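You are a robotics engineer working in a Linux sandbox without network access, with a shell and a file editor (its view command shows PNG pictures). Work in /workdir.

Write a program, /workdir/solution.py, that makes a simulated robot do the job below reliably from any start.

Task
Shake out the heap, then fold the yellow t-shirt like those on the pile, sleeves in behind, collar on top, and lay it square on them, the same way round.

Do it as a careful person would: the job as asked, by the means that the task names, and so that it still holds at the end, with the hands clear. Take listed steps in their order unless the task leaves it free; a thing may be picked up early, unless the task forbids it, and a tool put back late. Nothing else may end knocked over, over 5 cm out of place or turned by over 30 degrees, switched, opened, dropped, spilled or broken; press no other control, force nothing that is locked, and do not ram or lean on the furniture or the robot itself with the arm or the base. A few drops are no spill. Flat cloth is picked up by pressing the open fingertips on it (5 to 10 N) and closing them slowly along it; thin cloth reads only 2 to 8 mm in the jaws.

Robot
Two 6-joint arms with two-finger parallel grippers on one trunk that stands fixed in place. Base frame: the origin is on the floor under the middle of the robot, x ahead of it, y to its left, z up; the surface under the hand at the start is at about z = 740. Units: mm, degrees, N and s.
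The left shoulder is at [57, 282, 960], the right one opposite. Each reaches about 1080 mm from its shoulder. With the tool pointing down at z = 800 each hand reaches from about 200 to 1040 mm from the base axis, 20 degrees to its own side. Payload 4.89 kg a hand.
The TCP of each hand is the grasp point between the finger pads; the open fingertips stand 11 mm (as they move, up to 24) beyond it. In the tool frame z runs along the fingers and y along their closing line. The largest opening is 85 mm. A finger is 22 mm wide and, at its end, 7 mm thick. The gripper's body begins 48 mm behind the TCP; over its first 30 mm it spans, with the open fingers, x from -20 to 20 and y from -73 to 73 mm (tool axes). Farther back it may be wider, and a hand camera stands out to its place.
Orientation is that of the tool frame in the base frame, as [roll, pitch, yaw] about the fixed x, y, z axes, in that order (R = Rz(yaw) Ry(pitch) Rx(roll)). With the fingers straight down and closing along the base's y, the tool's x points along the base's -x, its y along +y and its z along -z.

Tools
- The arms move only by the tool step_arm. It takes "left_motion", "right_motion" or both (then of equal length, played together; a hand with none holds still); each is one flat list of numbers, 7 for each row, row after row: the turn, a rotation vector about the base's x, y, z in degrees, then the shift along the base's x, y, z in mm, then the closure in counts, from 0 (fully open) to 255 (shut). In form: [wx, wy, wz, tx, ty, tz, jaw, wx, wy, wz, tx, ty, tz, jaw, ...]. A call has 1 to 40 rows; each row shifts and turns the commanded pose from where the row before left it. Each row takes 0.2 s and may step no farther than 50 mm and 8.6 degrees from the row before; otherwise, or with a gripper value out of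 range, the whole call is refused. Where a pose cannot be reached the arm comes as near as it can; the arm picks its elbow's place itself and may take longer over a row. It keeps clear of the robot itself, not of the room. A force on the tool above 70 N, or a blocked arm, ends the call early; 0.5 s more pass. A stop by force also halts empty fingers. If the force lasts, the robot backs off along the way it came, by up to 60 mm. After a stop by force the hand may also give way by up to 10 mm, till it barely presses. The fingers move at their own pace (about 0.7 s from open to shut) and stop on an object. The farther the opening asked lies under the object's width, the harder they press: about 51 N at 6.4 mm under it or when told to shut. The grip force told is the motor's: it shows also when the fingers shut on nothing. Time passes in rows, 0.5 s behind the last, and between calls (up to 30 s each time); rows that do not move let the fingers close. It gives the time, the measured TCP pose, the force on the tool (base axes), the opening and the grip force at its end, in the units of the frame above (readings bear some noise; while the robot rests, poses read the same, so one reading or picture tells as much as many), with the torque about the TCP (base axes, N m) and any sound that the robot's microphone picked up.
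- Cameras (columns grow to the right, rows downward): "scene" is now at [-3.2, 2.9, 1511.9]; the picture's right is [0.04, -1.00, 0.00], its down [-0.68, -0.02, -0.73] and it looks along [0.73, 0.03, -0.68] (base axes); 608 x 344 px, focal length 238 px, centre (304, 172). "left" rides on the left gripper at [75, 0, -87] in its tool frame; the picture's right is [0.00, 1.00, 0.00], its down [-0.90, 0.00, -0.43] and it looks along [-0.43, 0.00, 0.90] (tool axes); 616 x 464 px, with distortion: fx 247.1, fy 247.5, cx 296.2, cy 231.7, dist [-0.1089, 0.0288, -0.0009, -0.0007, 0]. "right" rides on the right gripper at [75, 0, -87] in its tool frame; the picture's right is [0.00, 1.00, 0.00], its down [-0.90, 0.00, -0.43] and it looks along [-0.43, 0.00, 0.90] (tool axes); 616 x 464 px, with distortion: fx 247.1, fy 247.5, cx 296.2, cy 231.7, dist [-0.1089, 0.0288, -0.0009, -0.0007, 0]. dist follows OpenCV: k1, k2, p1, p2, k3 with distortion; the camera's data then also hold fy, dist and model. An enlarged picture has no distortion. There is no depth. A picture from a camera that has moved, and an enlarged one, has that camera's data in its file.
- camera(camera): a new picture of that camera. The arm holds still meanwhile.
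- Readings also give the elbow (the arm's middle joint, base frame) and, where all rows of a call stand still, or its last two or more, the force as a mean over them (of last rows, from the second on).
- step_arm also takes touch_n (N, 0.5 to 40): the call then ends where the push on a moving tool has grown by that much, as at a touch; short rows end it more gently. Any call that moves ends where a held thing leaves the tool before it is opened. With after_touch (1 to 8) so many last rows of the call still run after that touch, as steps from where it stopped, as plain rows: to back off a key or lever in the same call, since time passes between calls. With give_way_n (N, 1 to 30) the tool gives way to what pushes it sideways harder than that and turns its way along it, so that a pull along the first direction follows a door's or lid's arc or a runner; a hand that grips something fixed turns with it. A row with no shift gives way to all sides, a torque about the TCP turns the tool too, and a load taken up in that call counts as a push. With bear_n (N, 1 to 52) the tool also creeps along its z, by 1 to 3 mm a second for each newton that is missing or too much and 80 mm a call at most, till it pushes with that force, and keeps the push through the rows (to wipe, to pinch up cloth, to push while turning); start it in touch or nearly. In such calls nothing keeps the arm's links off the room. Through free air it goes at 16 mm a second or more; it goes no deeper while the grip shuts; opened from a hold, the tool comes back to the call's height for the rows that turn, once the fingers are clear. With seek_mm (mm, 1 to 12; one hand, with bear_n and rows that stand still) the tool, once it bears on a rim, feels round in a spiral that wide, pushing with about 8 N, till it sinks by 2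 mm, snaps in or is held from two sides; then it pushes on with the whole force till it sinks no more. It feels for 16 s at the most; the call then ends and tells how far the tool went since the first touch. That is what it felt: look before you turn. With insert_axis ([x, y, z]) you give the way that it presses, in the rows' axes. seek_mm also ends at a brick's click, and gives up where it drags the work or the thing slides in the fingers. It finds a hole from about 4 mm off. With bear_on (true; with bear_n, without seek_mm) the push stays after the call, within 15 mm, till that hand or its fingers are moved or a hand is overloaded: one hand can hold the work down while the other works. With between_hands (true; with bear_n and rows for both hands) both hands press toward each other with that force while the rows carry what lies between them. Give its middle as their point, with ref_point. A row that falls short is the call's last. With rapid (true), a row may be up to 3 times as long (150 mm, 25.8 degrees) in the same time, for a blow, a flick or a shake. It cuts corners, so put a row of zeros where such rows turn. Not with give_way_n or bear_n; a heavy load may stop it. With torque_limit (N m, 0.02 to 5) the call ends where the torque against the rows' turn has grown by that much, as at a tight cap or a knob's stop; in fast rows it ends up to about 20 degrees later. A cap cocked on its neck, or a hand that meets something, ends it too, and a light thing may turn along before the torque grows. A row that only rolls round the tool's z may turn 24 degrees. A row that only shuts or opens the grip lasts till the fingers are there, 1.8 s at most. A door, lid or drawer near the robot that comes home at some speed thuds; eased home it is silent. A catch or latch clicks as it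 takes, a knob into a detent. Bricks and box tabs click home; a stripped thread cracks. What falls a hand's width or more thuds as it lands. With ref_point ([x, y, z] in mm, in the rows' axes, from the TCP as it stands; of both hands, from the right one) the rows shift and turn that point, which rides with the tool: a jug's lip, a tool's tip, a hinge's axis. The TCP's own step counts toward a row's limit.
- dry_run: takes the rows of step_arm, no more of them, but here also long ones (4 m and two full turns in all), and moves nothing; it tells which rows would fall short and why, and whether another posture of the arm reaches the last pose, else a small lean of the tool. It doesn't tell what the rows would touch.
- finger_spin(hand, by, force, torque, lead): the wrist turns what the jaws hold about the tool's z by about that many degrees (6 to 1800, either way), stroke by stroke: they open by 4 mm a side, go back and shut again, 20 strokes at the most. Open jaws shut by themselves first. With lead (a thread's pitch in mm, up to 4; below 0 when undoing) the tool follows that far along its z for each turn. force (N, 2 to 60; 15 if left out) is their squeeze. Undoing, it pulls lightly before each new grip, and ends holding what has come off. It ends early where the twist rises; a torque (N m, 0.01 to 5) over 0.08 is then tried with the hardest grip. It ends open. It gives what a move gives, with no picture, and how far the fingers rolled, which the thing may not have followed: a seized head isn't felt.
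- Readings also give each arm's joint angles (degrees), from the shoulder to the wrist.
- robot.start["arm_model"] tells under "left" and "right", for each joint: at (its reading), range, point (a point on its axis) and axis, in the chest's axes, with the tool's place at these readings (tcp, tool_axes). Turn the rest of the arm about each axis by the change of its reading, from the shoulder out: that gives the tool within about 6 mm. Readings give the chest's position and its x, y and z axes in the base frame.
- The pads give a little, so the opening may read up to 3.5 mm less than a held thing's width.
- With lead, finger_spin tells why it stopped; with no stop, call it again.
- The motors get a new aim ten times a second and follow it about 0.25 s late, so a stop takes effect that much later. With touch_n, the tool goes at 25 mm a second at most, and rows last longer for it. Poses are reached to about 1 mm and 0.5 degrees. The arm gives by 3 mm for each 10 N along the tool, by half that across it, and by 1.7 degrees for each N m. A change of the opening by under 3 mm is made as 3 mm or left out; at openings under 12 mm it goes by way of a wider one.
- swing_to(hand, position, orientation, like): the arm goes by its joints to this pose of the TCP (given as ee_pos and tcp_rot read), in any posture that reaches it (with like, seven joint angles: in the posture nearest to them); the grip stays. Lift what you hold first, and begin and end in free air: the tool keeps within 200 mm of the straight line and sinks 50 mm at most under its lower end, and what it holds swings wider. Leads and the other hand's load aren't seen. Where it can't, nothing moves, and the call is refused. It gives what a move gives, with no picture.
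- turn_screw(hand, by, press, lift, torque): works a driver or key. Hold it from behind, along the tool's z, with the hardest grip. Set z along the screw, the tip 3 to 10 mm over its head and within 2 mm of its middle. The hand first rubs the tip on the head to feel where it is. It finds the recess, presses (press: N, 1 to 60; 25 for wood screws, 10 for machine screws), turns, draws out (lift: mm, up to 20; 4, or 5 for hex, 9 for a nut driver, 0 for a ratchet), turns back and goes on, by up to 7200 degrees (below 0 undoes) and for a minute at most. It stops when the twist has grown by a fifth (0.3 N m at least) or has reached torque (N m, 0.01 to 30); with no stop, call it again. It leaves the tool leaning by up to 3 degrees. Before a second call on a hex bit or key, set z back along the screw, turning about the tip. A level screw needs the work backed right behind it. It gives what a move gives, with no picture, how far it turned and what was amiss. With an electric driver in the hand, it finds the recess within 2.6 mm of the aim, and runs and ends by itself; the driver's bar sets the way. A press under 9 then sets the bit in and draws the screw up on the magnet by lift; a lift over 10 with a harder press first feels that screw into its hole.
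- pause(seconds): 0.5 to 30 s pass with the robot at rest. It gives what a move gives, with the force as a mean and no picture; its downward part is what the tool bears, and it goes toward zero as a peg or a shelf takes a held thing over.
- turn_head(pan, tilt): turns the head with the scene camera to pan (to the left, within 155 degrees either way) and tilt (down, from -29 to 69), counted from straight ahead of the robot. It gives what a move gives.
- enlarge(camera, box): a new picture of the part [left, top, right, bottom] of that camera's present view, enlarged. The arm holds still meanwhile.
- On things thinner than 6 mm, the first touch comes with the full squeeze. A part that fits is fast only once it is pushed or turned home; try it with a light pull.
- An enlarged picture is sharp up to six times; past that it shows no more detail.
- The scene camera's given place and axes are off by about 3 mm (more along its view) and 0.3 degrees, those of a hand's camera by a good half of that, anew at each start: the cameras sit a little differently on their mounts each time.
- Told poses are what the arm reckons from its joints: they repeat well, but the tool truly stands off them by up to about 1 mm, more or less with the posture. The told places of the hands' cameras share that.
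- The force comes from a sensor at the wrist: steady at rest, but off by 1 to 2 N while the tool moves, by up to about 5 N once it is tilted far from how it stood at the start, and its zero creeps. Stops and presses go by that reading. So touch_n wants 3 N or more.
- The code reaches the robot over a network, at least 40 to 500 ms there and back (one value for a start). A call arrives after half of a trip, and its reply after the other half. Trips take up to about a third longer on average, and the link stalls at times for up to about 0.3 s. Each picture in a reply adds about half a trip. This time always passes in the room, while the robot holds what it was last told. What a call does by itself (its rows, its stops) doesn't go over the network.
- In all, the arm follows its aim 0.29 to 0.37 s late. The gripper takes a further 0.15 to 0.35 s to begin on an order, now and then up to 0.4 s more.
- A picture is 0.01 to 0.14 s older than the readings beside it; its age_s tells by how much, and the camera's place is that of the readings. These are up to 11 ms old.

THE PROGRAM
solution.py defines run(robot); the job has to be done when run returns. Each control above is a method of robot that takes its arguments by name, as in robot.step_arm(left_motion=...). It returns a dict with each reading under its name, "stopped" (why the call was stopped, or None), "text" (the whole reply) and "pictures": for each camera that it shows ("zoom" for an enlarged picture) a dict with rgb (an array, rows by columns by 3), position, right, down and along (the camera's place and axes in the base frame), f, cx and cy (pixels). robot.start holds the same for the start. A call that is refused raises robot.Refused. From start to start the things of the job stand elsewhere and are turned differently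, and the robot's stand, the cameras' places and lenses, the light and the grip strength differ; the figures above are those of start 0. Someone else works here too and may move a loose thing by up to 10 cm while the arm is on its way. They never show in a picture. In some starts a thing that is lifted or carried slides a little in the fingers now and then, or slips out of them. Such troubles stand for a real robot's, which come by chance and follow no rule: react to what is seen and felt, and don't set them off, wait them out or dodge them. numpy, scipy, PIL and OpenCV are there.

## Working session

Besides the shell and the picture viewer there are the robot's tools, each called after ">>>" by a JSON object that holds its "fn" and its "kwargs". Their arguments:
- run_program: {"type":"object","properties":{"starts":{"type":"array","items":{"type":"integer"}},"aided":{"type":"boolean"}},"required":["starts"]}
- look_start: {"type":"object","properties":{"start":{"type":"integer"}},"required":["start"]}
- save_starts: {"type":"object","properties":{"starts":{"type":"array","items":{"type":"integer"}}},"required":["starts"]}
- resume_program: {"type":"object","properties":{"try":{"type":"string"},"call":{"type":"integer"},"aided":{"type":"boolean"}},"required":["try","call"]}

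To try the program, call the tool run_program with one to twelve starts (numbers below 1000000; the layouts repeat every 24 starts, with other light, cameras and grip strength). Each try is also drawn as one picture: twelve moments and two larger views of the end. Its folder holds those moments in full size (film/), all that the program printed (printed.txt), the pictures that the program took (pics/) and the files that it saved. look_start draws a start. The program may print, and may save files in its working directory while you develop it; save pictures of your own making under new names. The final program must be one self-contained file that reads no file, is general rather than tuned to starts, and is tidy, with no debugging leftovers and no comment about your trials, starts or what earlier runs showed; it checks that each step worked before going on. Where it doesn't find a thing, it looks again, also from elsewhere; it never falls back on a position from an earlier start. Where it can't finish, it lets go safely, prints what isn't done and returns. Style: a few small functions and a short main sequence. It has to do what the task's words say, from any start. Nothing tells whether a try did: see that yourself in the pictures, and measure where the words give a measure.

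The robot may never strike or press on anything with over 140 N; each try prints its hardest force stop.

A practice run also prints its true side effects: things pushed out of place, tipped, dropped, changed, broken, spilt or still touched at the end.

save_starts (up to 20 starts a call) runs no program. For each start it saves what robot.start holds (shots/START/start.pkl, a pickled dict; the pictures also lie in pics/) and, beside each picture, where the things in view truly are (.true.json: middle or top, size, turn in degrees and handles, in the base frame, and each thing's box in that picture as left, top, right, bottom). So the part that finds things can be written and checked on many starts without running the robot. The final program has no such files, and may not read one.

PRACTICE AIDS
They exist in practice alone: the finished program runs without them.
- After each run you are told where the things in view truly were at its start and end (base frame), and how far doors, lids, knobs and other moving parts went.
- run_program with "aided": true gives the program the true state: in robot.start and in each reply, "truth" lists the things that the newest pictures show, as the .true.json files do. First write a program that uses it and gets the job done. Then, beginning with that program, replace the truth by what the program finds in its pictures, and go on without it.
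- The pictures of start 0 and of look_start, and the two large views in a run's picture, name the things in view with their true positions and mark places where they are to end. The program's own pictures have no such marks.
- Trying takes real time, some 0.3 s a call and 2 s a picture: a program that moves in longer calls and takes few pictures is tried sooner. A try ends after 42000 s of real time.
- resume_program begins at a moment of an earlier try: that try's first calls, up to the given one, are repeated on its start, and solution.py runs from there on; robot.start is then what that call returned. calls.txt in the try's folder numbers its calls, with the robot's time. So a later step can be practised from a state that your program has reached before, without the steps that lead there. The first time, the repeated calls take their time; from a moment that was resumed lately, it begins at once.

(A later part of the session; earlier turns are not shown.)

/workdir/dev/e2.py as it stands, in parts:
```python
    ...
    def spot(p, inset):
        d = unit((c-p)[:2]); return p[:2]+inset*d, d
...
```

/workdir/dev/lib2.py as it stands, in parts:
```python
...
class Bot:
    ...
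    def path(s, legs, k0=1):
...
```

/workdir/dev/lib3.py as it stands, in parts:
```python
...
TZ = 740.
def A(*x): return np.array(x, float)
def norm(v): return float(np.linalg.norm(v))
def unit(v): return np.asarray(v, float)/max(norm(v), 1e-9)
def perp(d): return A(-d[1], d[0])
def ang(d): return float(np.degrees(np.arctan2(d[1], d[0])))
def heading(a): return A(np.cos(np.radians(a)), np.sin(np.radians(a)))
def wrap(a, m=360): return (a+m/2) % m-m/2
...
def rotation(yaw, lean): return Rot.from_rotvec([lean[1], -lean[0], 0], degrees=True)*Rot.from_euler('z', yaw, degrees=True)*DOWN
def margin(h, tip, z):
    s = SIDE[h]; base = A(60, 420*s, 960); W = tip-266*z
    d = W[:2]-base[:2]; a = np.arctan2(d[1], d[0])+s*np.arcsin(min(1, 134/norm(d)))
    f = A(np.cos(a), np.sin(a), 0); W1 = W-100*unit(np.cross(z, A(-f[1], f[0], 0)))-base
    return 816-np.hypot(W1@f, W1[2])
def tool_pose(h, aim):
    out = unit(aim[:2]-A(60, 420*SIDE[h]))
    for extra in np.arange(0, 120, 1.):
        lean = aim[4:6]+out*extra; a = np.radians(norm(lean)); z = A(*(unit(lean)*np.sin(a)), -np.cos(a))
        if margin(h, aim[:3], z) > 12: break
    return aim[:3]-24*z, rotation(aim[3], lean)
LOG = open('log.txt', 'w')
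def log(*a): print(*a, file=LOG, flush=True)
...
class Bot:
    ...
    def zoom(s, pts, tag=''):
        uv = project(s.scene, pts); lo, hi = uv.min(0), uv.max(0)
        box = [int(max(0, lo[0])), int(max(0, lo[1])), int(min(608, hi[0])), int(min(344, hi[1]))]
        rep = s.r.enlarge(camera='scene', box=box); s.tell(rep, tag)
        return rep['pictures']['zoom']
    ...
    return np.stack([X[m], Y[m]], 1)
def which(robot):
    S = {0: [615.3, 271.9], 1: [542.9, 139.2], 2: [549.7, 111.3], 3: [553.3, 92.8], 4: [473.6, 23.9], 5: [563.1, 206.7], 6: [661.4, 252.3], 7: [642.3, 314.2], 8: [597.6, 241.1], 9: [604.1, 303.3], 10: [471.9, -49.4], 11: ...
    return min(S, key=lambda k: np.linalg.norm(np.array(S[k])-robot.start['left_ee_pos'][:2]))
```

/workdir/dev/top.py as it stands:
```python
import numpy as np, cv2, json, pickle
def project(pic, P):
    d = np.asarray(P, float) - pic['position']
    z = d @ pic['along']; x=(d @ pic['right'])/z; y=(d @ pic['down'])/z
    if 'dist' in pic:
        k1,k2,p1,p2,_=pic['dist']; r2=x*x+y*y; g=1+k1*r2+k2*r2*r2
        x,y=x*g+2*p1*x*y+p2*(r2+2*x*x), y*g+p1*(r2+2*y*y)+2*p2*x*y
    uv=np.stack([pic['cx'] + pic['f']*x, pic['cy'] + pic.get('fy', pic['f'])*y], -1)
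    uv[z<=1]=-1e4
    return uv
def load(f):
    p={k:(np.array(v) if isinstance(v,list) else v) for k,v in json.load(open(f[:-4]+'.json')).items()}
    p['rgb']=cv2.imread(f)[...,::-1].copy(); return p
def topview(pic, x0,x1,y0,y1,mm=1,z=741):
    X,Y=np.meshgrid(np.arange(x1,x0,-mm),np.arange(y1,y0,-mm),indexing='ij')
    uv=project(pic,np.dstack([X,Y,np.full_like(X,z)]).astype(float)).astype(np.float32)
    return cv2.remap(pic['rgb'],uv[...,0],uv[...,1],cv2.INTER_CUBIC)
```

View /workdir/dev/s.png

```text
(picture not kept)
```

```bash
cd /workdir; cat > dev/see.py <<'E'

CELL = 2.
GX, GY = np.meshgrid(np.arange(140, 1160, CELL), np.arange(-760, 760, CELL), indexing='ij')
GRID = np.dstack([GX, GY])
def project(pic, points):
    d = np.asarray(points, float)-pic['position']
    depth = np.maximum(d@pic['along'], 1)
    x, y = d@pic['right']/depth, d@pic['down']/depth
    k1, k2 = pic.get('dist', (0, 0))[:2]
    r2 = np.minimum(x*x+y*y, 4); g = 1+k1*r2+k2*r2*r2
    return np.stack([pic['cx']+pic['f']*x*g, pic['cy']+pic.get('fy', pic['f'])*y*g], -1)
def largest(mask):
    labels, n = ndi.label(mask)
    return labels == 1+np.argmax(np.bincount(labels[mask])[1:]) if n else mask
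class View:
    def __init__(s, pic, height=3, offset=(0, 0), rows=None):
        uv = project(pic, np.dstack([GRID-offset, np.full_like(GX, TZ+height)])).clip(-9, 9999).astype(np.float32)
        rgb = pic['rgb'][:rows].astype(np.float32)
        s.seen = (uv >= 1).all(2) & (uv[..., 0] < rgb.shape[1]-2) & (uv[..., 1] < rgb.shape[0]-2)
        r, g, b = rgb.reshape(-1, 3).T
        wood = (r+g+b > 300) & (r > 1.1*b) & (b > 0.55*g) & (r > g)
        gain = A(215, 190, 150)/np.median(rgb.reshape(-1, 3)[wood], 0) if wood.sum() > 500 else 1
        s.rgb = cv2.remap(rgb, uv[..., 0], uv[..., 1], cv2.INTER_LINEAR)*gain
        r, g, b = s.rgb.transpose(2, 0, 1)
        s.yellowness = (2*g-r-b)/(g+60)
        s.yellow = ndi.binary_opening(s.seen & (s.yellowness > 0.17) & (r > 0.95*g))
        s.wood = s.seen & ~s.yellow & (r > 1.2*b) & (r > g) & (r > 70)
        s.cloth = ndi.binary_fill_holes(largest(s.yellow))
        s.points = GRID[s.cloth]
def corner(points, direction):
    reach = points@direction
    tip = points[reach > reach.max()-3].mean(0)
    for _ in range(3):
        near = points[np.linalg.norm(points-tip, axis=1) < 24]
        inward = unit(near.mean(0)-tip)
        depth = near@inward
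        tip = near[depth < depth.min()+3].mean(0)-inward*1.5
    return tip, inward
E
cat > /tmp/p1.py <<'E'
import sys,os,glob,re,json; os.chdir('/tmp'); sys.path.insert(0,'/workdir/dev')
exec(open('/workdir/dev/lib3.py').read()); exec(open('/workdir/dev/see.py').read())
from top import load
T=[]
def show(v,c,marks,lab,R=75):
    i,j=int((c[0]-140)/2),int((c[1]+760)/2); r=R//2*1
    im=np.clip(v.rgb,0,255).astype(np.uint8)[i-r:i+r,j-r:j+r]; m=v.cloth[i-r:i+r,j-r:j+r]; k=320/(2*r)
    im=cv2.resize(im,(320,320),interpolation=cv2.INTER_CUBIC)[...,::-1].copy(); m=cv2.resize(m.astype(np.uint8),(320,320),interpolation=cv2.INTER_NEAREST)
    cv2.drawContours(im,cv2.findContours(m,cv2.RETR_LIST,cv2.CHAIN_APPROX_NONE)[0],-1,(255,0,0),1)
    f=lambda p:(int(((p[1]+760)/2-(j-r)+.5)*k),int(((p[0]-140)/2-(i-r)+.5)*k))
    for (e,u),col in marks: cv2.arrowedLine(im,f(e),f(e+u*19),col,1); cv2.circle(im,f(e),3,col,-1)
    im=im[::-1,::-1].copy(); cv2.putText(im,lab,(3,14),0,.5,(0,0,0),1); T.append(im)
for s in (12,17,7,1,13,6):
    d=f'/workdir/runs/009_start{s}/'; L=open(d+'log.txt').read()
    m=re.search(r'TRUTH heap ABCD (\[\[.*?\]\]) N .*? c (\[.*?\])',L); oc=np.array(json.loads(m[1]),float); c=A(*json.loads(m[2])[:2])
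    D=oc[3,:2]; u=unit(c-D); ref=(D-heading(ang(u)+62)*12, heading(ang(u)+12))
    Z=sorted(glob.glob(d+'pics/*zoom.png')); v=View(load(Z[1])); a=corner(v.points,heading(112))
    show(v,D,[(ref,(0,0,255)),(a,(0,160,0))],f'{s} scene')
    w=View(load(sorted(glob.glob(d+'pics/*left.png'))[1]),rows=250); P=w.points[np.linalg.norm(w.points-a[0],axis=1)<45]; b=corner(P,-a[1])
    show(w,D,[(ref,(0,0,255)),(b,(0,160,0))],f'{s} hand')
    print(s,'scene',(a[0]-ref[0]).round(),round(wrap(ang(a[1])-ang(ref[1]))),'hand',(b[0]-ref[0]).round(),round(wrap(ang(b[1])-ang(ref[1]))), 'along',round((b[0]-ref[0])@ref[1]),'across',round((b[0]-ref[0])@perp(ref[1])))
    if s in (12,17,13,6):
        m=re.search(r'TRUTH dragged ABCD (\[\[.*?\]\])',L); oc=np.array(json.loads(m[1]),float); C=oc[2,:2]; D=oc[3,:2]
        v=View(load(Z[2])); dist=np.linalg.norm(v.points-D,axis=1); a=corner(v.points,unit(v.points[dist.argmax()]-D))
        show(v,(C+D)/2,[((C,A(0,0)),(0,0,255)),(a,(0,160,0))],f'{s} scene',240)
        w=View(load(sorted(glob.glob(d+'pics/*right.png'))[1]),rows=250); P=w.points[np.linalg.norm(w.points-a[0],axis=1)<45]; b=corner(P,-a[1])
        show(w,C,[((C,A(0,0)),(0,0,255)),(b,(0,160,0))],f'{s} hand')
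while len(T)%6: T.append(T[0]*0)
cv2.imwrite('/workdir/dev/s.png',np.vstack([np.hstack(T[i:i+6]) for i in range(0,len(T),6)]))
E
python /tmp/p1.py
```

```text
12 scene [10.  8.] -30 hand [2. 4.] -21 along 0 across 4
17 scene [14. -1.] -24 hand [3. 0.] -22 along 1 across 3
7 scene [21. -3.] -31 hand [ 1. -1.] -21 along 1 across 1
1 scene [10.  5.] -38 hand [1. 1.] -21 along 0 across 2
13 scene [22.  0.] -41 hand [55. 11.] -57 along 36 across 43
6 scene [12. -6.] -27 hand [ 2. -0.] -22 along 1 across 2
```

View /workdir/dev/s.png

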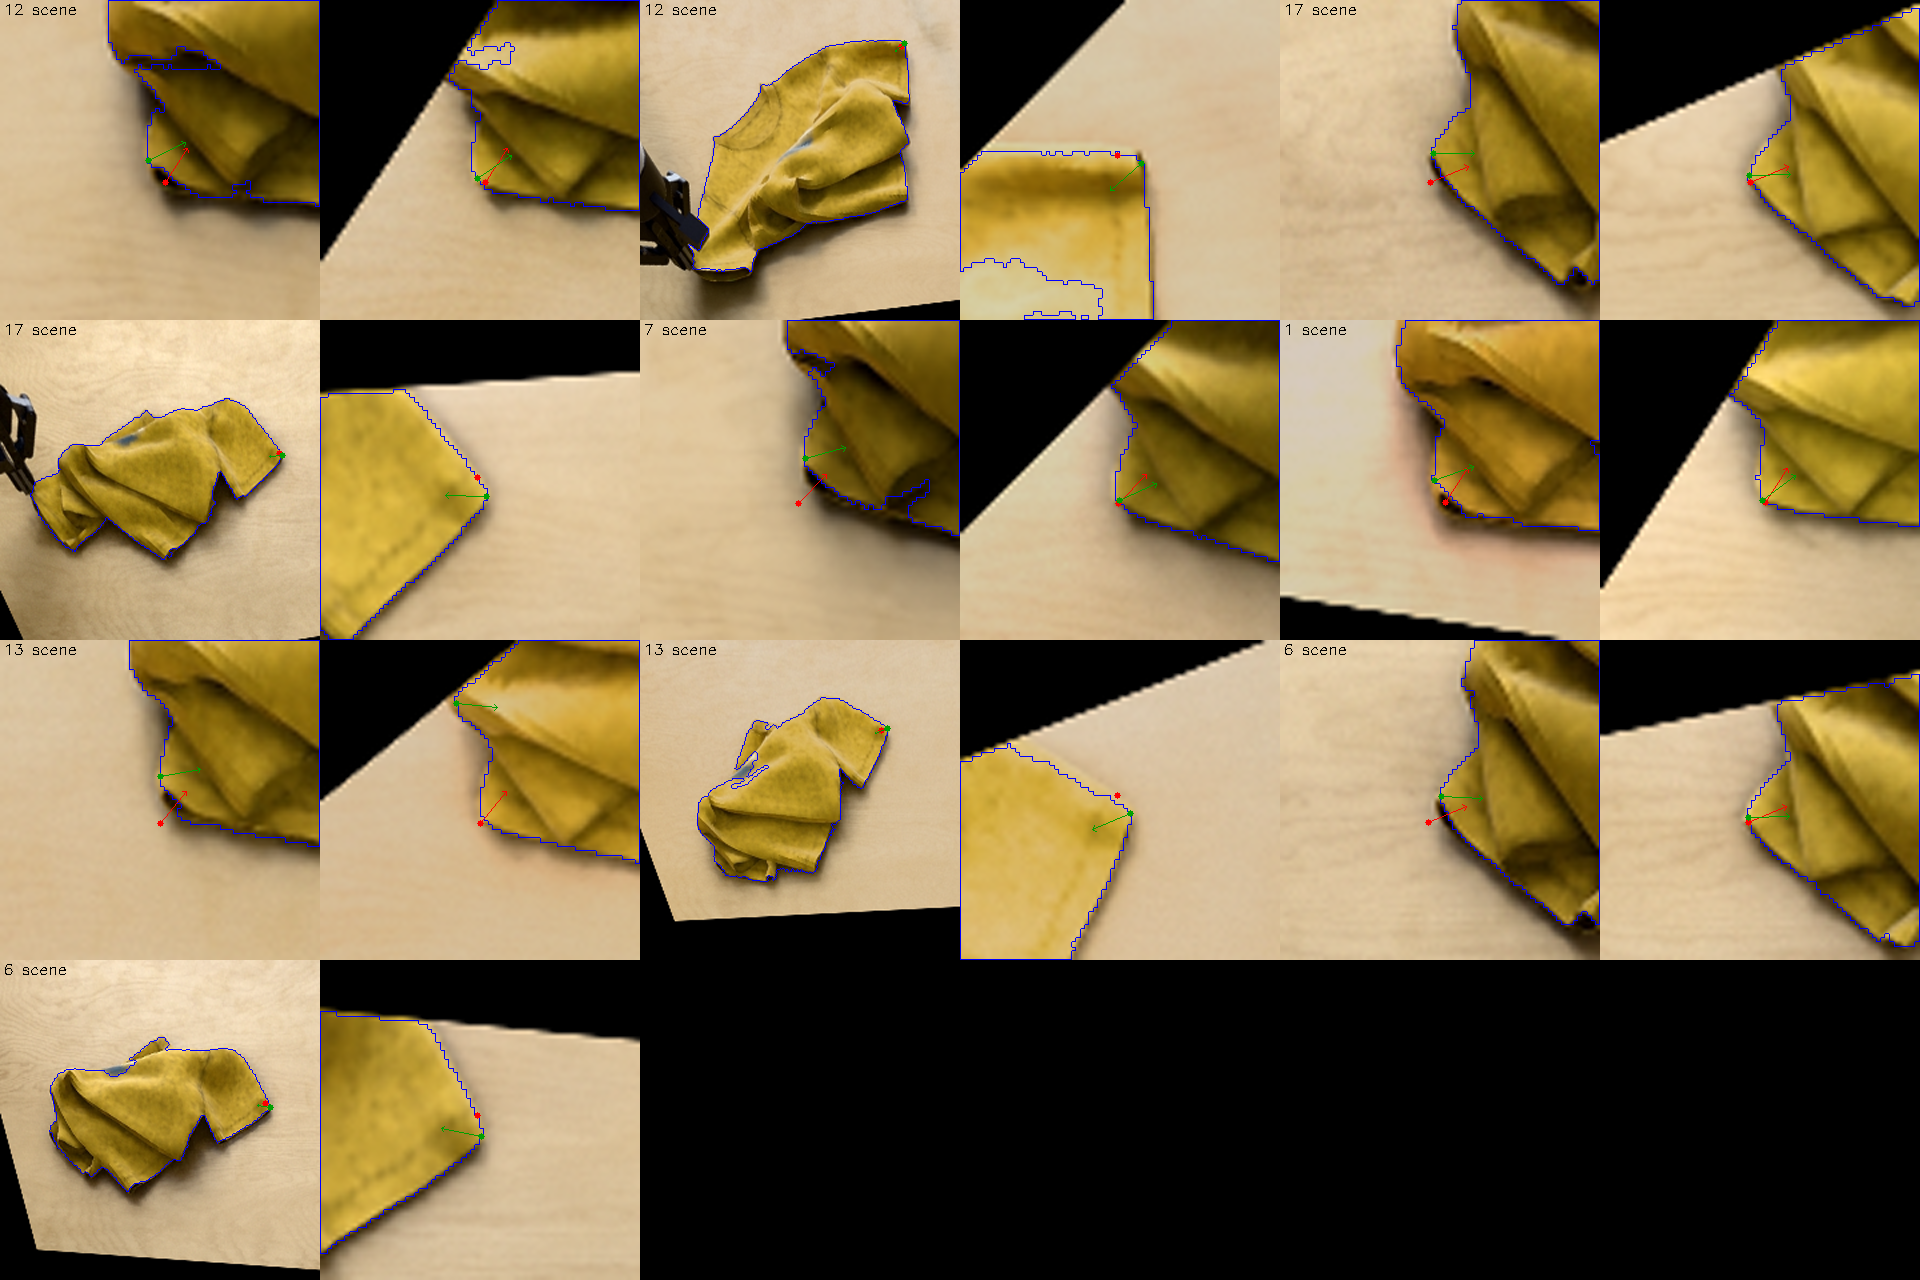

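```bash
cd /workdir; cat > /tmp/p2.py <<'E'
import sys,os,glob,re,json; os.chdir('/tmp'); sys.path.insert(0,'/workdir/dev')
exec(open('/workdir/dev/lib3.py').read()); exec(open('/workdir/dev/see.py').read())
from top import load
T=[]
F=[f for s in (12,17) for f in sorted(glob.glob(f'/workdir/runs/009_start{s}/pics/*t.png'))[3:12]]+sorted(glob.glob(f'/workdir/runs/009_start13/pics/*t.png'))[2:]+sorted(glob.glob(f'/workdir/runs/009_start1/pics/*t.png'))[2:]+sorted(glob.glob(f'/workdir/runs/009_start6/pics/*t.png'))[3:4]
for f in F:
    rgb=load(f)['rgb'][:250].astype(np.float32); r,g,b=rgb.reshape(-1,3).T
    wood=(r+g+b>300)&(r>1.1*b)&(b>0.55*g)&(r>g); med=np.median(rgb.reshape(-1,3)[wood],0)
    r,g,b=(rgb*A(215,190,150)/med).transpose(2,0,1); y=(2*g-r-b)/(g+60)
    c=cv2.applyColorMap(np.clip((y+0.1)*400,0,255).astype(np.uint8),cv2.COLORMAP_JET)
    im=np.vstack([rgb.astype(np.uint8)[...,::-1],c]); im=cv2.resize(im,(320,260)); cv2.putText(im,f.split('start')[1][:3]+str(med.astype(int)),(3,14),0,.5,(0,0,0),1); T.append(im)
while len(T)%6: T.append(T[0]*0)
cv2.imwrite('/workdir/dev/s.png',np.vstack([np.hstack(T[i:i+6]) for i in range(0,len(T),6)]))
E
python /tmp/p2.py
```

```text
(no output)
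```

View /workdir/dev/s.png

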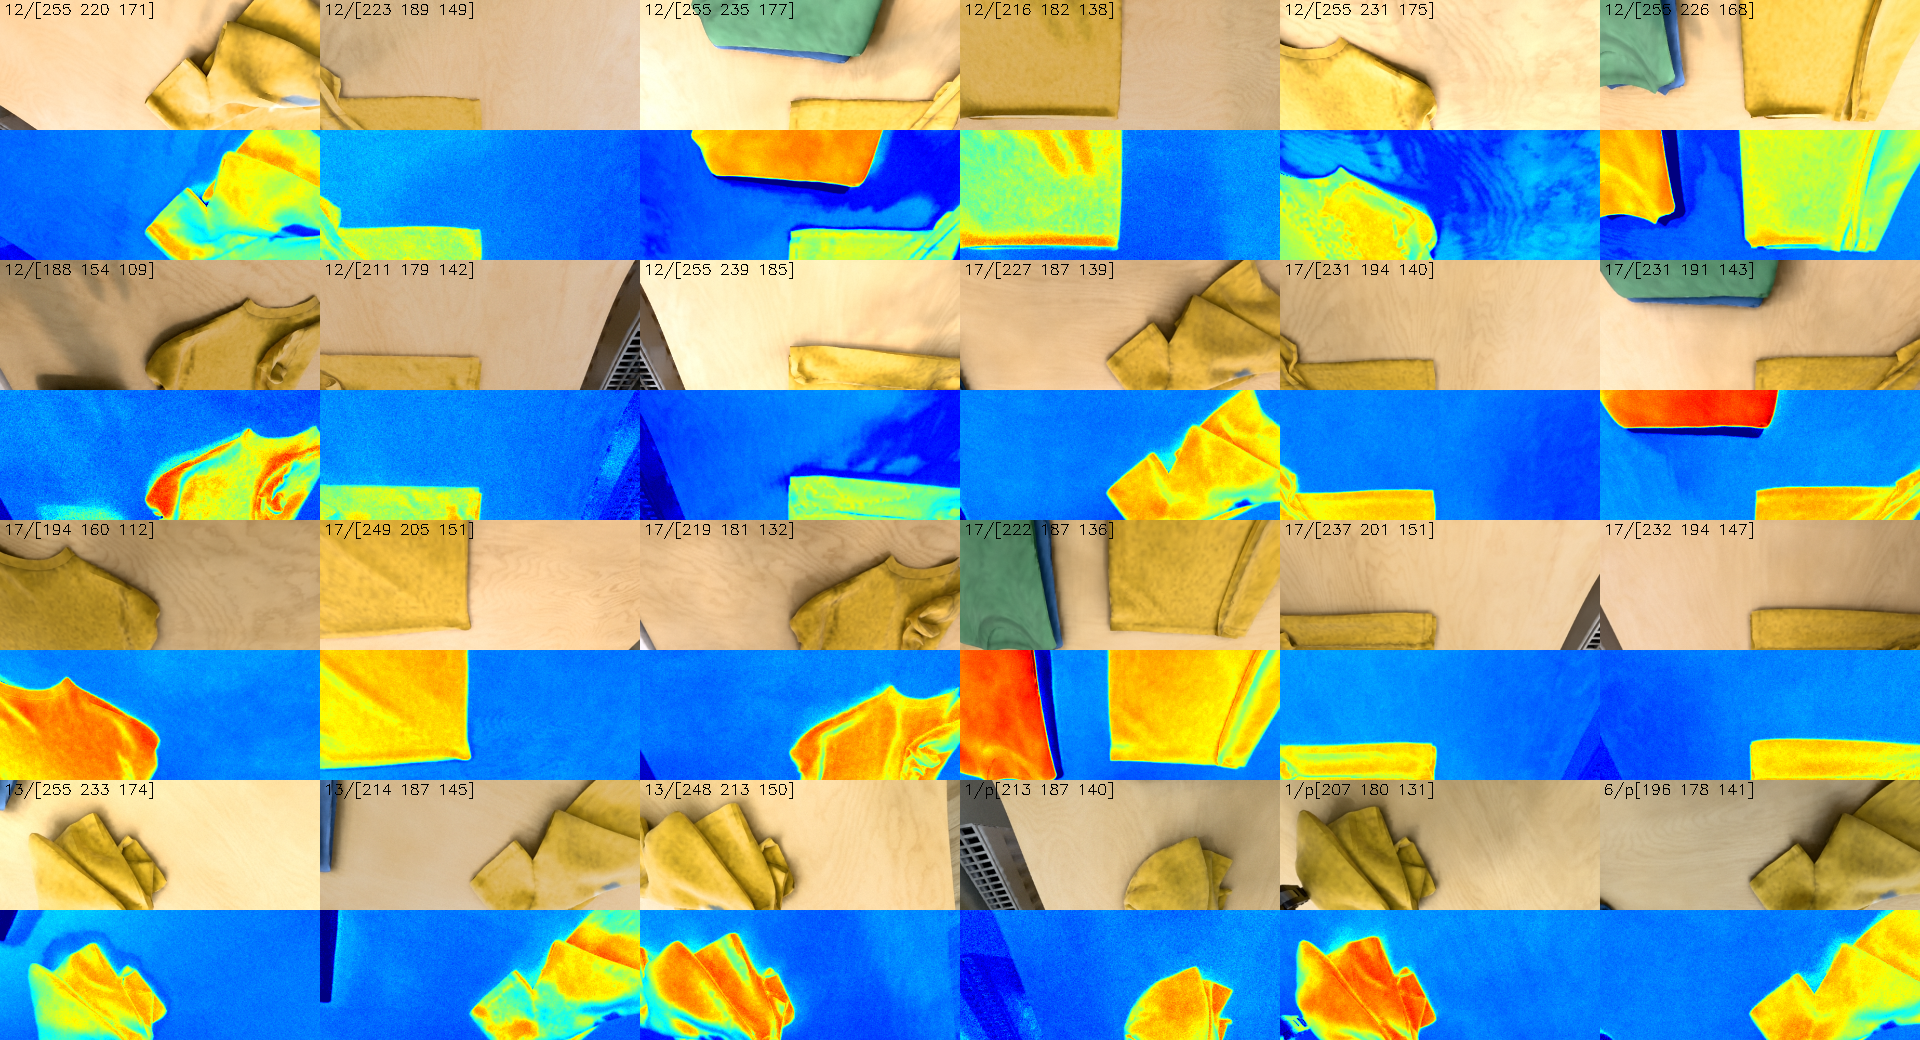

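```bash
cd /workdir; python - <<'E'
s=open('dev/lib3.py').read()
a=s.index('def tool_pose'); b=s.index("LOG = open")
s=s[:a]+'''def tool_lean(h, aim):
    out, wanted = unit(aim[:2]-A(60, 420*SIDE[h])), aim[4:6]
    against = norm(wanted) if wanted@out < 0 else 0
    for extra in np.arange(0, 70+against):
        lean = wanted-unit(wanted)*min(extra, against)+out*max(0, extra-against)
        a = np.radians(norm(lean)); z = A(*(unit(lean)*np.sin(a)), -np.cos(a))
        if margin(h, aim[:3], z) > 12: break
    return lean, z
def tool_pose(h, aim):
    lean, z = tool_lean(h, aim)
    return aim[:3]-24*z, rotation(aim[3], lean)
'''+s[b:]
a=s.index('def project'); b=s.index('def which')
s=s[:a]+s[b:]
open('dev/lib4.py','w').write(s)
E
cat > dev/see.py <<'E'

CELL = 2.
GRID = np.dstack(np.meshgrid(np.arange(140, 1160, CELL), np.arange(-760, 760, CELL), indexing='ij'))
def cell(p): return tuple(np.clip(np.round((np.asarray(p)-GRID[0, 0])/CELL).astype(int), 0, A(*GRID.shape[:2]).astype(int)-1).T)
def project(pic, points):
    d = np.asarray(points, float)-pic['position']
    depth = np.maximum(d@pic['along'], 1)
    x, y = d@pic['right']/depth, d@pic['down']/depth
    k1, k2 = pic.get('dist', (0, 0))[:2]
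    r2 = np.minimum(x*x+y*y, 4); g = 1+k1*r2+k2*r2*r2
    return np.stack([pic['cx']+pic['f']*x*g, pic['cy']+pic.get('fy', pic['f'])*y*g], -1)
def largest(mask):
    labels, n = ndi.label(mask)
    return labels == 1+np.argmax(np.bincount(labels[mask])[1:]) if n else mask
class View:
    def __init__(s, pic, height=3, offset=(0, 0), rows=None):
        uv = project(pic, np.dstack([GRID-offset, np.full(GRID.shape[:2], TZ+height)])).clip(-9, 9999).astype(np.float32)
        rgb = pic['rgb'][:rows].astype(np.float32)
        s.seen = (uv >= 1).all(2) & (uv[..., 0] < rgb.shape[1]-2) & (uv[..., 1] < rgb.shape[0]-2)
        r, g, b = rgb.reshape(-1, 3).T
        wood = (r+g+b > 300) & (r > 1.2*b) & (b > 0.6*g) & (r > g)
        gain = A(215, 190, 150)/np.median(rgb.reshape(-1, 3)[wood], 0) if wood.sum() > 500 else 1
        s.rgb = cv2.remap(cv2.GaussianBlur(rgb, (0, 0), 0.8), uv[..., 0], uv[..., 1], cv2.INTER_LINEAR)*gain
        r, g, b = s.rgb.transpose(2, 0, 1)
        s.yellow = ndi.binary_opening(s.seen & (2*g-r-b > np.minimum(30, 0.2*(g+60))) & (r > 0.93*g) & (g > 1.33*b))
        s.wood = s.seen & ~s.yellow & (r > 1.2*b) & (r > g) & (r > 70)
        s.green = ndi.binary_opening(s.seen & (g > 1.15*r+4) & (g > 0.97*b), iterations=2)
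        s.cloth = ndi.binary_fill_holes(largest(s.yellow))
        s.points = GRID[s.cloth]
    def corners(s, arm=8):
        outlines = cv2.findContours(s.cloth.astype(np.uint8), cv2.RETR_EXTERNAL, cv2.CHAIN_APPROX_NONE)[0]
        if not outlines or len(outlines[0]) < 6*arm: return []
        j, i = outlines[0][:, 0].T
        p = ndi.gaussian_filter1d(GRID[i, j], 1, axis=0, mode='wrap')
        u, v = [(d := np.roll(p, k, 0)-p)/np.linalg.norm(d, axis=1, keepdims=True).clip(1e-6) for k in (arm, -arm)]
        sharp = np.where(s.cloth[cell(p+4*(u+v))], (u*v).sum(1), -1)
        cut = ndi.maximum_filter1d(~ndi.binary_erosion(s.seen, iterations=2)[i, j], arm+1, mode='wrap')
        peaks = (sharp == ndi.maximum_filter1d(sharp, 2*arm+1, mode='wrap')) & (sharp > -0.75) & ~cut
        return [(p[k]-unit(u[k]+v[k])*2, unit(u[k]+v[k])) for k in np.flatnonzero(peaks)]
    def edge(s, p, out, reach=40):
        d = s.points-p
        band = d[(np.abs(d@perp(out)) < 8) & (np.abs(d@out) < reach)]@out
        return p+out*np.percentile(band, 98) if len(band) else p
def square_end(points, depth, around=0, within=180):
    "the direction in which the outline ends most like a rectangle"
    def fill(angle):
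        a = heading(angle); t = points@a
        end = points[t > t.max()-depth]@perp(a)
        return len(end)*CELL**2/(depth*(np.ptp(end)+CELL))
    best = max(np.arange(around-within, around+within, 2.), key=fill)
    a = heading(best)
    for _ in range(2):
        t, q = points@a, points@perp(a)
        stations = t.max()-np.linspace(25, depth, 8)
        sides = np.array([[f(q[np.abs(t-x) < 4]) if (np.abs(t-x) < 4).any() else 0 for f in (np.min, np.max)] for x in stations])
        a = heading(ang(a)+np.clip(np.degrees(np.polyfit(stations, sides.mean(1), 1)[0]), -3, 3))
    t, q = points@a, points@perp(a)
    lo, hi = np.percentile(q[(t > t.max()-depth) & (t < t.max()-20)], [1, 99])
    end = np.percentile(t[t > t.max()-depth], 98)+depth*0.02
    return dict(a=a, l=perp(a), mid=(lo+hi)/2, width=(hi-lo)/0.98, end=end, length=end-t.min(), fill=fill(best))
def match(view, close, spot, radius=70, most=11):
    "shift that lays the view's outline onto a hand camera's close view around the spot, and the share that still differs"
    i, j = np.nonzero((close.yellow | close.wood) & (np.linalg.norm(GRID-spot, axis=2) < radius))
    if len(i) < 500: return A(0, 0), 1
    padded = np.pad(view.cloth, most); seen = close.cloth[i, j]
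    shifts = [(di, dj) for di in range(-most, most+1) for dj in range(-most, most+1)]
    cost = [np.mean(padded[i+most-di, j+most-dj] != seen)+np.hypot(di, dj)*0.0012 for di, dj in shifts]
    return A(*shifts[int(np.argmin(cost))])*CELL, min(cost)
def pile_pose(view):
    points = GRID[ndi.binary_fill_holes(largest(view.green & (GRID[..., 0] < 1120)))]
    centre, size, angle = cv2.minAreaRect(points.astype(np.float32))
    a = heading(angle+(90 if size[1] > size[0] else 0))
    t, q = (points-centre)@a, (points-centre)@perp(a)
    filled = [np.sum(s*t > max(size)/2-22) for s in (1, -1)]
    a = a if filled[0] < filled[1] else -a
    return dict(centre=A(*centre), a=a, length=max(size), width=min(size), filled=filled)
E
cat > /tmp/p1.py <<'E'
import sys,os,glob,re,json; os.chdir('/tmp'); sys.path.insert(0,'/workdir/dev')
exec(open('/workdir/dev/lib4.py').read()); exec(open('/workdir/dev/see.py').read())
from top import load
T=[]
def show(v,c,marks,lab,R=75):
    i,j=cell(c); r=R//2*1
    im=np.pad(np.clip(v.rgb,0,255).astype(np.uint8),((r,r),(r,r),(0,0)))[i:i+2*r,j:j+2*r]; m=np.pad(v.cloth,r)[i:i+2*r,j:j+2*r]; k=320/(2*r)
    im=cv2.resize(im,(320,320),interpolation=cv2.INTER_CUBIC)[...,::-1].copy(); m=cv2.resize(m.astype(np.uint8),(320,320),interpolation=cv2.INTER_NEAREST)
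    cv2.drawContours(im,cv2.findContours(m,cv2.RETR_LIST,cv2.CHAIN_APPROX_NONE)[0],-1,(255,0,0),1)
    f=lambda p:(int(((p[1]+760)/2-(j-r)+.5)*k),int(((p[0]-140)/2-(i-r)+.5)*k))
    for (e,u),col in marks: cv2.arrowedLine(im,f(e),f(e+u*19),col,1); cv2.circle(im,f(e),3,col,-1)
    im=im[::-1,::-1].copy(); cv2.putText(im,lab,(3,14),0,.5,(0,0,0),1); T.append(im)
for s in (12,17,7,1,13,6):
    d=f'/workdir/runs/009_start{s}/'; L=open(d+'log.txt').read()
    m=re.search(r'TRUTH heap ABCD (\[\[.*?\]\]) N .*? c (\[.*?\])',L); oc=np.array(json.loads(m[1]),float); c=A(*json.loads(m[2])[:2])
    D=oc[3,:2]; u=unit(c-D); ref=(D-heading(ang(u)+62)*12, heading(ang(u)+12))
    Z=sorted(glob.glob(d+'pics/*zoom.png')); v=View(load(Z[1])); a=max(v.corners(),key=lambda k:k[0]@heading(115))
    show(v,c,[(k,(0,0,0)) for k in v.corners()]+[(ref,(0,0,255)),(a,(0,160,0))],f'{s} scene',180)
    w=View(load(sorted(glob.glob(d+'pics/*left.png'))[1]),rows=250); b=min(w.corners(),key=lambda k:norm(k[0]-a[0]))
    show(w,D,[(k,(0,0,0)) for k in w.corners()]+[(ref,(0,0,255)),(b,(0,160,0))],f'{s} hand')
    print(s,'scene',(a[0]-ref[0]).round(),round(wrap(ang(a[1])-ang(ref[1]))),'hand',(b[0]-ref[0]).round(),round(wrap(ang(b[1])-ang(ref[1]))), 'along',round((b[0]-ref[0])@ref[1]),'across',round((b[0]-ref[0])@perp(ref[1])))
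    print('   pile',pile_pose(View(load(Z[0]),height=38)))
    if s in (12,17,13,6):
        m=re.search(r'TRUTH dragged ABCD (\[\[.*?\]\])',L); oc=np.array(json.loads(m[1]),float); C=oc[2,:2]; D=oc[3,:2]
        v=View(load(Z[2])); a=max(v.corners(),key=lambda k:norm(k[0]-D)); print('   dists',sorted(round(norm(k[0]-D)) for k in v.corners())[-4:])
        show(v,(C+D)/2,[(k,(0,0,0)) for k in v.corners()]+[((C,A(0,0)),(0,0,255)),(a,(0,160,0))],f'{s} scene',240)
        w=View(load(sorted(glob.glob(d+'pics/*right.png'))[1]),rows=250); b=min(w.corners(),key=lambda k:norm(k[0]-a[0]))
        show(w,C,[((C,A(0,0)),(0,0,255)),(b,(0,160,0))],f'{s} hand')
    if s in (12,17):
        H=sorted(glob.glob(d+'pics/*t.png'))
        for k in (5,7,9,11,13):
            v=View(load(Z[k])); t=time.time(); e=square_end(v.points,150); print('   ',k,{a:np.round(b,2).tolist() for a,b in e.items() if a!='l'},round(time.time()-t,2))
            n=os.path.basename(Z[k])
            for f in [f for f in H if os.path.basename(f)>n][:2 if k<13 else 1]:
                p=load(f); spot=(p['position']+Rot.from_matrix(np.array([p['right'],p['down'],p['along']]).T).apply([0,np.sin(np.radians(-5.9)),np.cos(np.radians(5.9))])*224)[:2]
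                t=time.time(); print('       ',os.path.basename(f),spot.round(),match(v,View(p,rows=250),spot),round(time.time()-t,2))
while len(T)%6: T.append(T[0]*0)
cv2.imwrite('/workdir/dev/s.png',np.vstack([np.hstack(T[i:i+6]) for i in range(0,len(T),6)]))
E
python /tmp/p1.py
```

```text
12 scene [9. 9.] -30 hand [2. 6.] -25 along -1 across 7
   pile {'centre': array([ 640.04431152, -230.33636475]), 'a': array([ 0.99778515, -0.06651909]), 'length': 221.77435302734375, 'width': 177.07359313964844, 'filled': [np.int64(783), np.int64(555)]}
   dists [352, 375, 408, 468]
    5 {'a': [1.0, 0.01], 'mid': 84.3, 'width': 322.81, 'end': 649.3, 'length': 321.95, 'fill': 0.98} 0.02
        029_left.png [631. 231.] (array([ 0., -2.]), np.float64(0.01060248710949348)) 0.06
        030_right.png [642. -58.] (array([ 0., -2.]), np.float64(0.015194523881959233)) 0.06
    7 {'a': [1.0, -0.02], 'mid': 111.72, 'width': 325.18, 'end': 814.23, 'length': 437.21, 'fill': 0.94} 0.03
        048_left.png [796. 247.] (array([-4., -2.]), np.float64(0.010629491841948403)) 0.06
        049_right.png [494. 282.] (array([-2., -8.]), np.float64(0.014227033895807694)) 0.06
    9 {'a': [0.07, 1.0], 'mid': -598.92, 'width': 433.47, 'end': 238.31, 'length': 307.79, 'fill': 0.94} 0.02
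        062_right.png [801. -44.] (array([-2., -4.]), np.float64(0.022597497259274256)) 0.06
        063_left.png [494. -91.] (array([-4.,  0.]), np.float64(0.007396876951905058)) 0.06
    11 {'a': [0.03, 1.0], 'mid': -607.05, 'width': 438.26, 'end': 212.95, 'length': 189.24, 'fill': 0.94} 0.02
        075_left.png [817. 163.] (array([-2., -4.]), np.float64(0.013632186682488799)) 0.06
        076_right.png [816.  37.] (array([-6., -2.]), np.float64(0.034329084337240225)) 0.06
    13 {'a': [1.0, -0.0], 'mid': 107.64, 'width': 187.87, 'end': 622.53, 'length': 227.08, 'fill': 0.97} 0.01
        087_right.png [545. 107.] (array([-22.,   0.]), np.float64(0.02911435185185185)) 0.06
17 scene [16.  0.] -30 hand [3. 2.] -21 along -1 across 4
   pile {'centre': array([ 730.87664795, -284.29171753]), 'a': array([ 0.99980782, -0.019604  ]), 'length': 220.38900756835938, 'width': 176.0446014404297, 'filled': [np.int64(761), np.int64(623)]}
   dists [217, 259, 301, 376]
    5 {'a': [1.0, 0.07], 'mid': -2.09, 'width': 320.82, 'end': 656.67, 'length': 337.27, 'fill': 0.97} 0.02
        030_left.png [637. 191.] (array([-8.,  2.]), np.float64(0.012498315696678976)) 0.06
        031_right.png [655. -96.] (array([-6.,  2.]), np.float64(0.017772247625505003)) 0.06
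    7 {'a': [1.0, 0.03], 'mid': 21.47, 'width': 316.8, 'end': 819.15, 'length': 437.78, 'fill': 0.95} 0.03
        049_left.png [492. 218.] (array([-10.,  -4.]), np.float64(0.01748148151511788)) 0.06
        050_right.png [808. 215.] (array([-4.,  0.]), np.float64(0.01015480059084195)) 0.05
    9 {'a': [1.0, 0.03], 'mid': -13.14, 'width': 251.24, 'end': 824.09, 'length': 444.8, 'fill': 0.94} 0.02
        064_right.png [ 490. -153.] (array([-6.,  2.]), np.float64(0.01748086457906337)) 0.06
        065_left.png [ 805. -107.] (array([-8.,  0.]), np.float64(0.011418531889290012)) 0.06
    11 {'a': [1.0, 0.02], 'mid': 34.2, 'width': 190.82, 'end': 826.53, 'length': 448.6, 'fill': 0.95} 0.02
        076_left.png [814. 118.] (array([-12.,  -2.]), np.float64(0.019965177521279454)) 0.06
        077_right.png [809.  -8.] (array([-10.,   4.]), np.float64(0.014386611057192918)) 0.06
    13 {'a': [1.0, -0.02], 'mid': 57.05, 'width': 192.94, 'end': 618.59, 'length': 242.71, 'fill': 0.96} 0.01
        088_right.png [590.  52.] (array([-18.,  -2.]), np.float64(0.017288480514388756)) 0.06
7 scene [22. -0.] -34 hand [3. 3.] -24 along 0 across 5
   pile {'centre': array([ 678.21582031, -216.15159607]), 'a': array([ 0.99970269, -0.02438295]), 'length': 221.25125122070312, 'width': 176.825439453125, 'filled': [np.int64(811), np.int64(568)]}
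1 scene [11.  7.] -39 hand [2. 4.] -23 along 0 across 4
   pile {'centre': array([ 723.80267334, -348.6739502 ]), 'a': array([0.99931483, 0.03701166]), 'length': 220.58949279785156, 'width': 175.43528747558594, 'filled': [np.int64(589), np.int64(768)]}
13 scene [21.  3.] -42 hand [1. 0.] -17 along 0 across 1
   pile {'centre': array([ 652.00006104, -228.        ]), 'a': array([ 0.99227788, -0.12403472]), 'length': 222.27023315429688, 'width': 178.11386108398438, 'filled': [np.int64(782), np.int64(571)]}
   dists [204, 229, 250, 334]
6 scene [12. -4.] -26 hand [4. 2.] -24 along 0 across 4
   pile {'centre': array([ 743.37432861, -336.29418945]), 'a': array([0.9560136 , 0.29332234]), 'length': 221.55615234375, 'width': 179.14390563964844, 'filled': [np.int64(598), np.int64(778)]}
   dists [201, 222, 250, 333]
```

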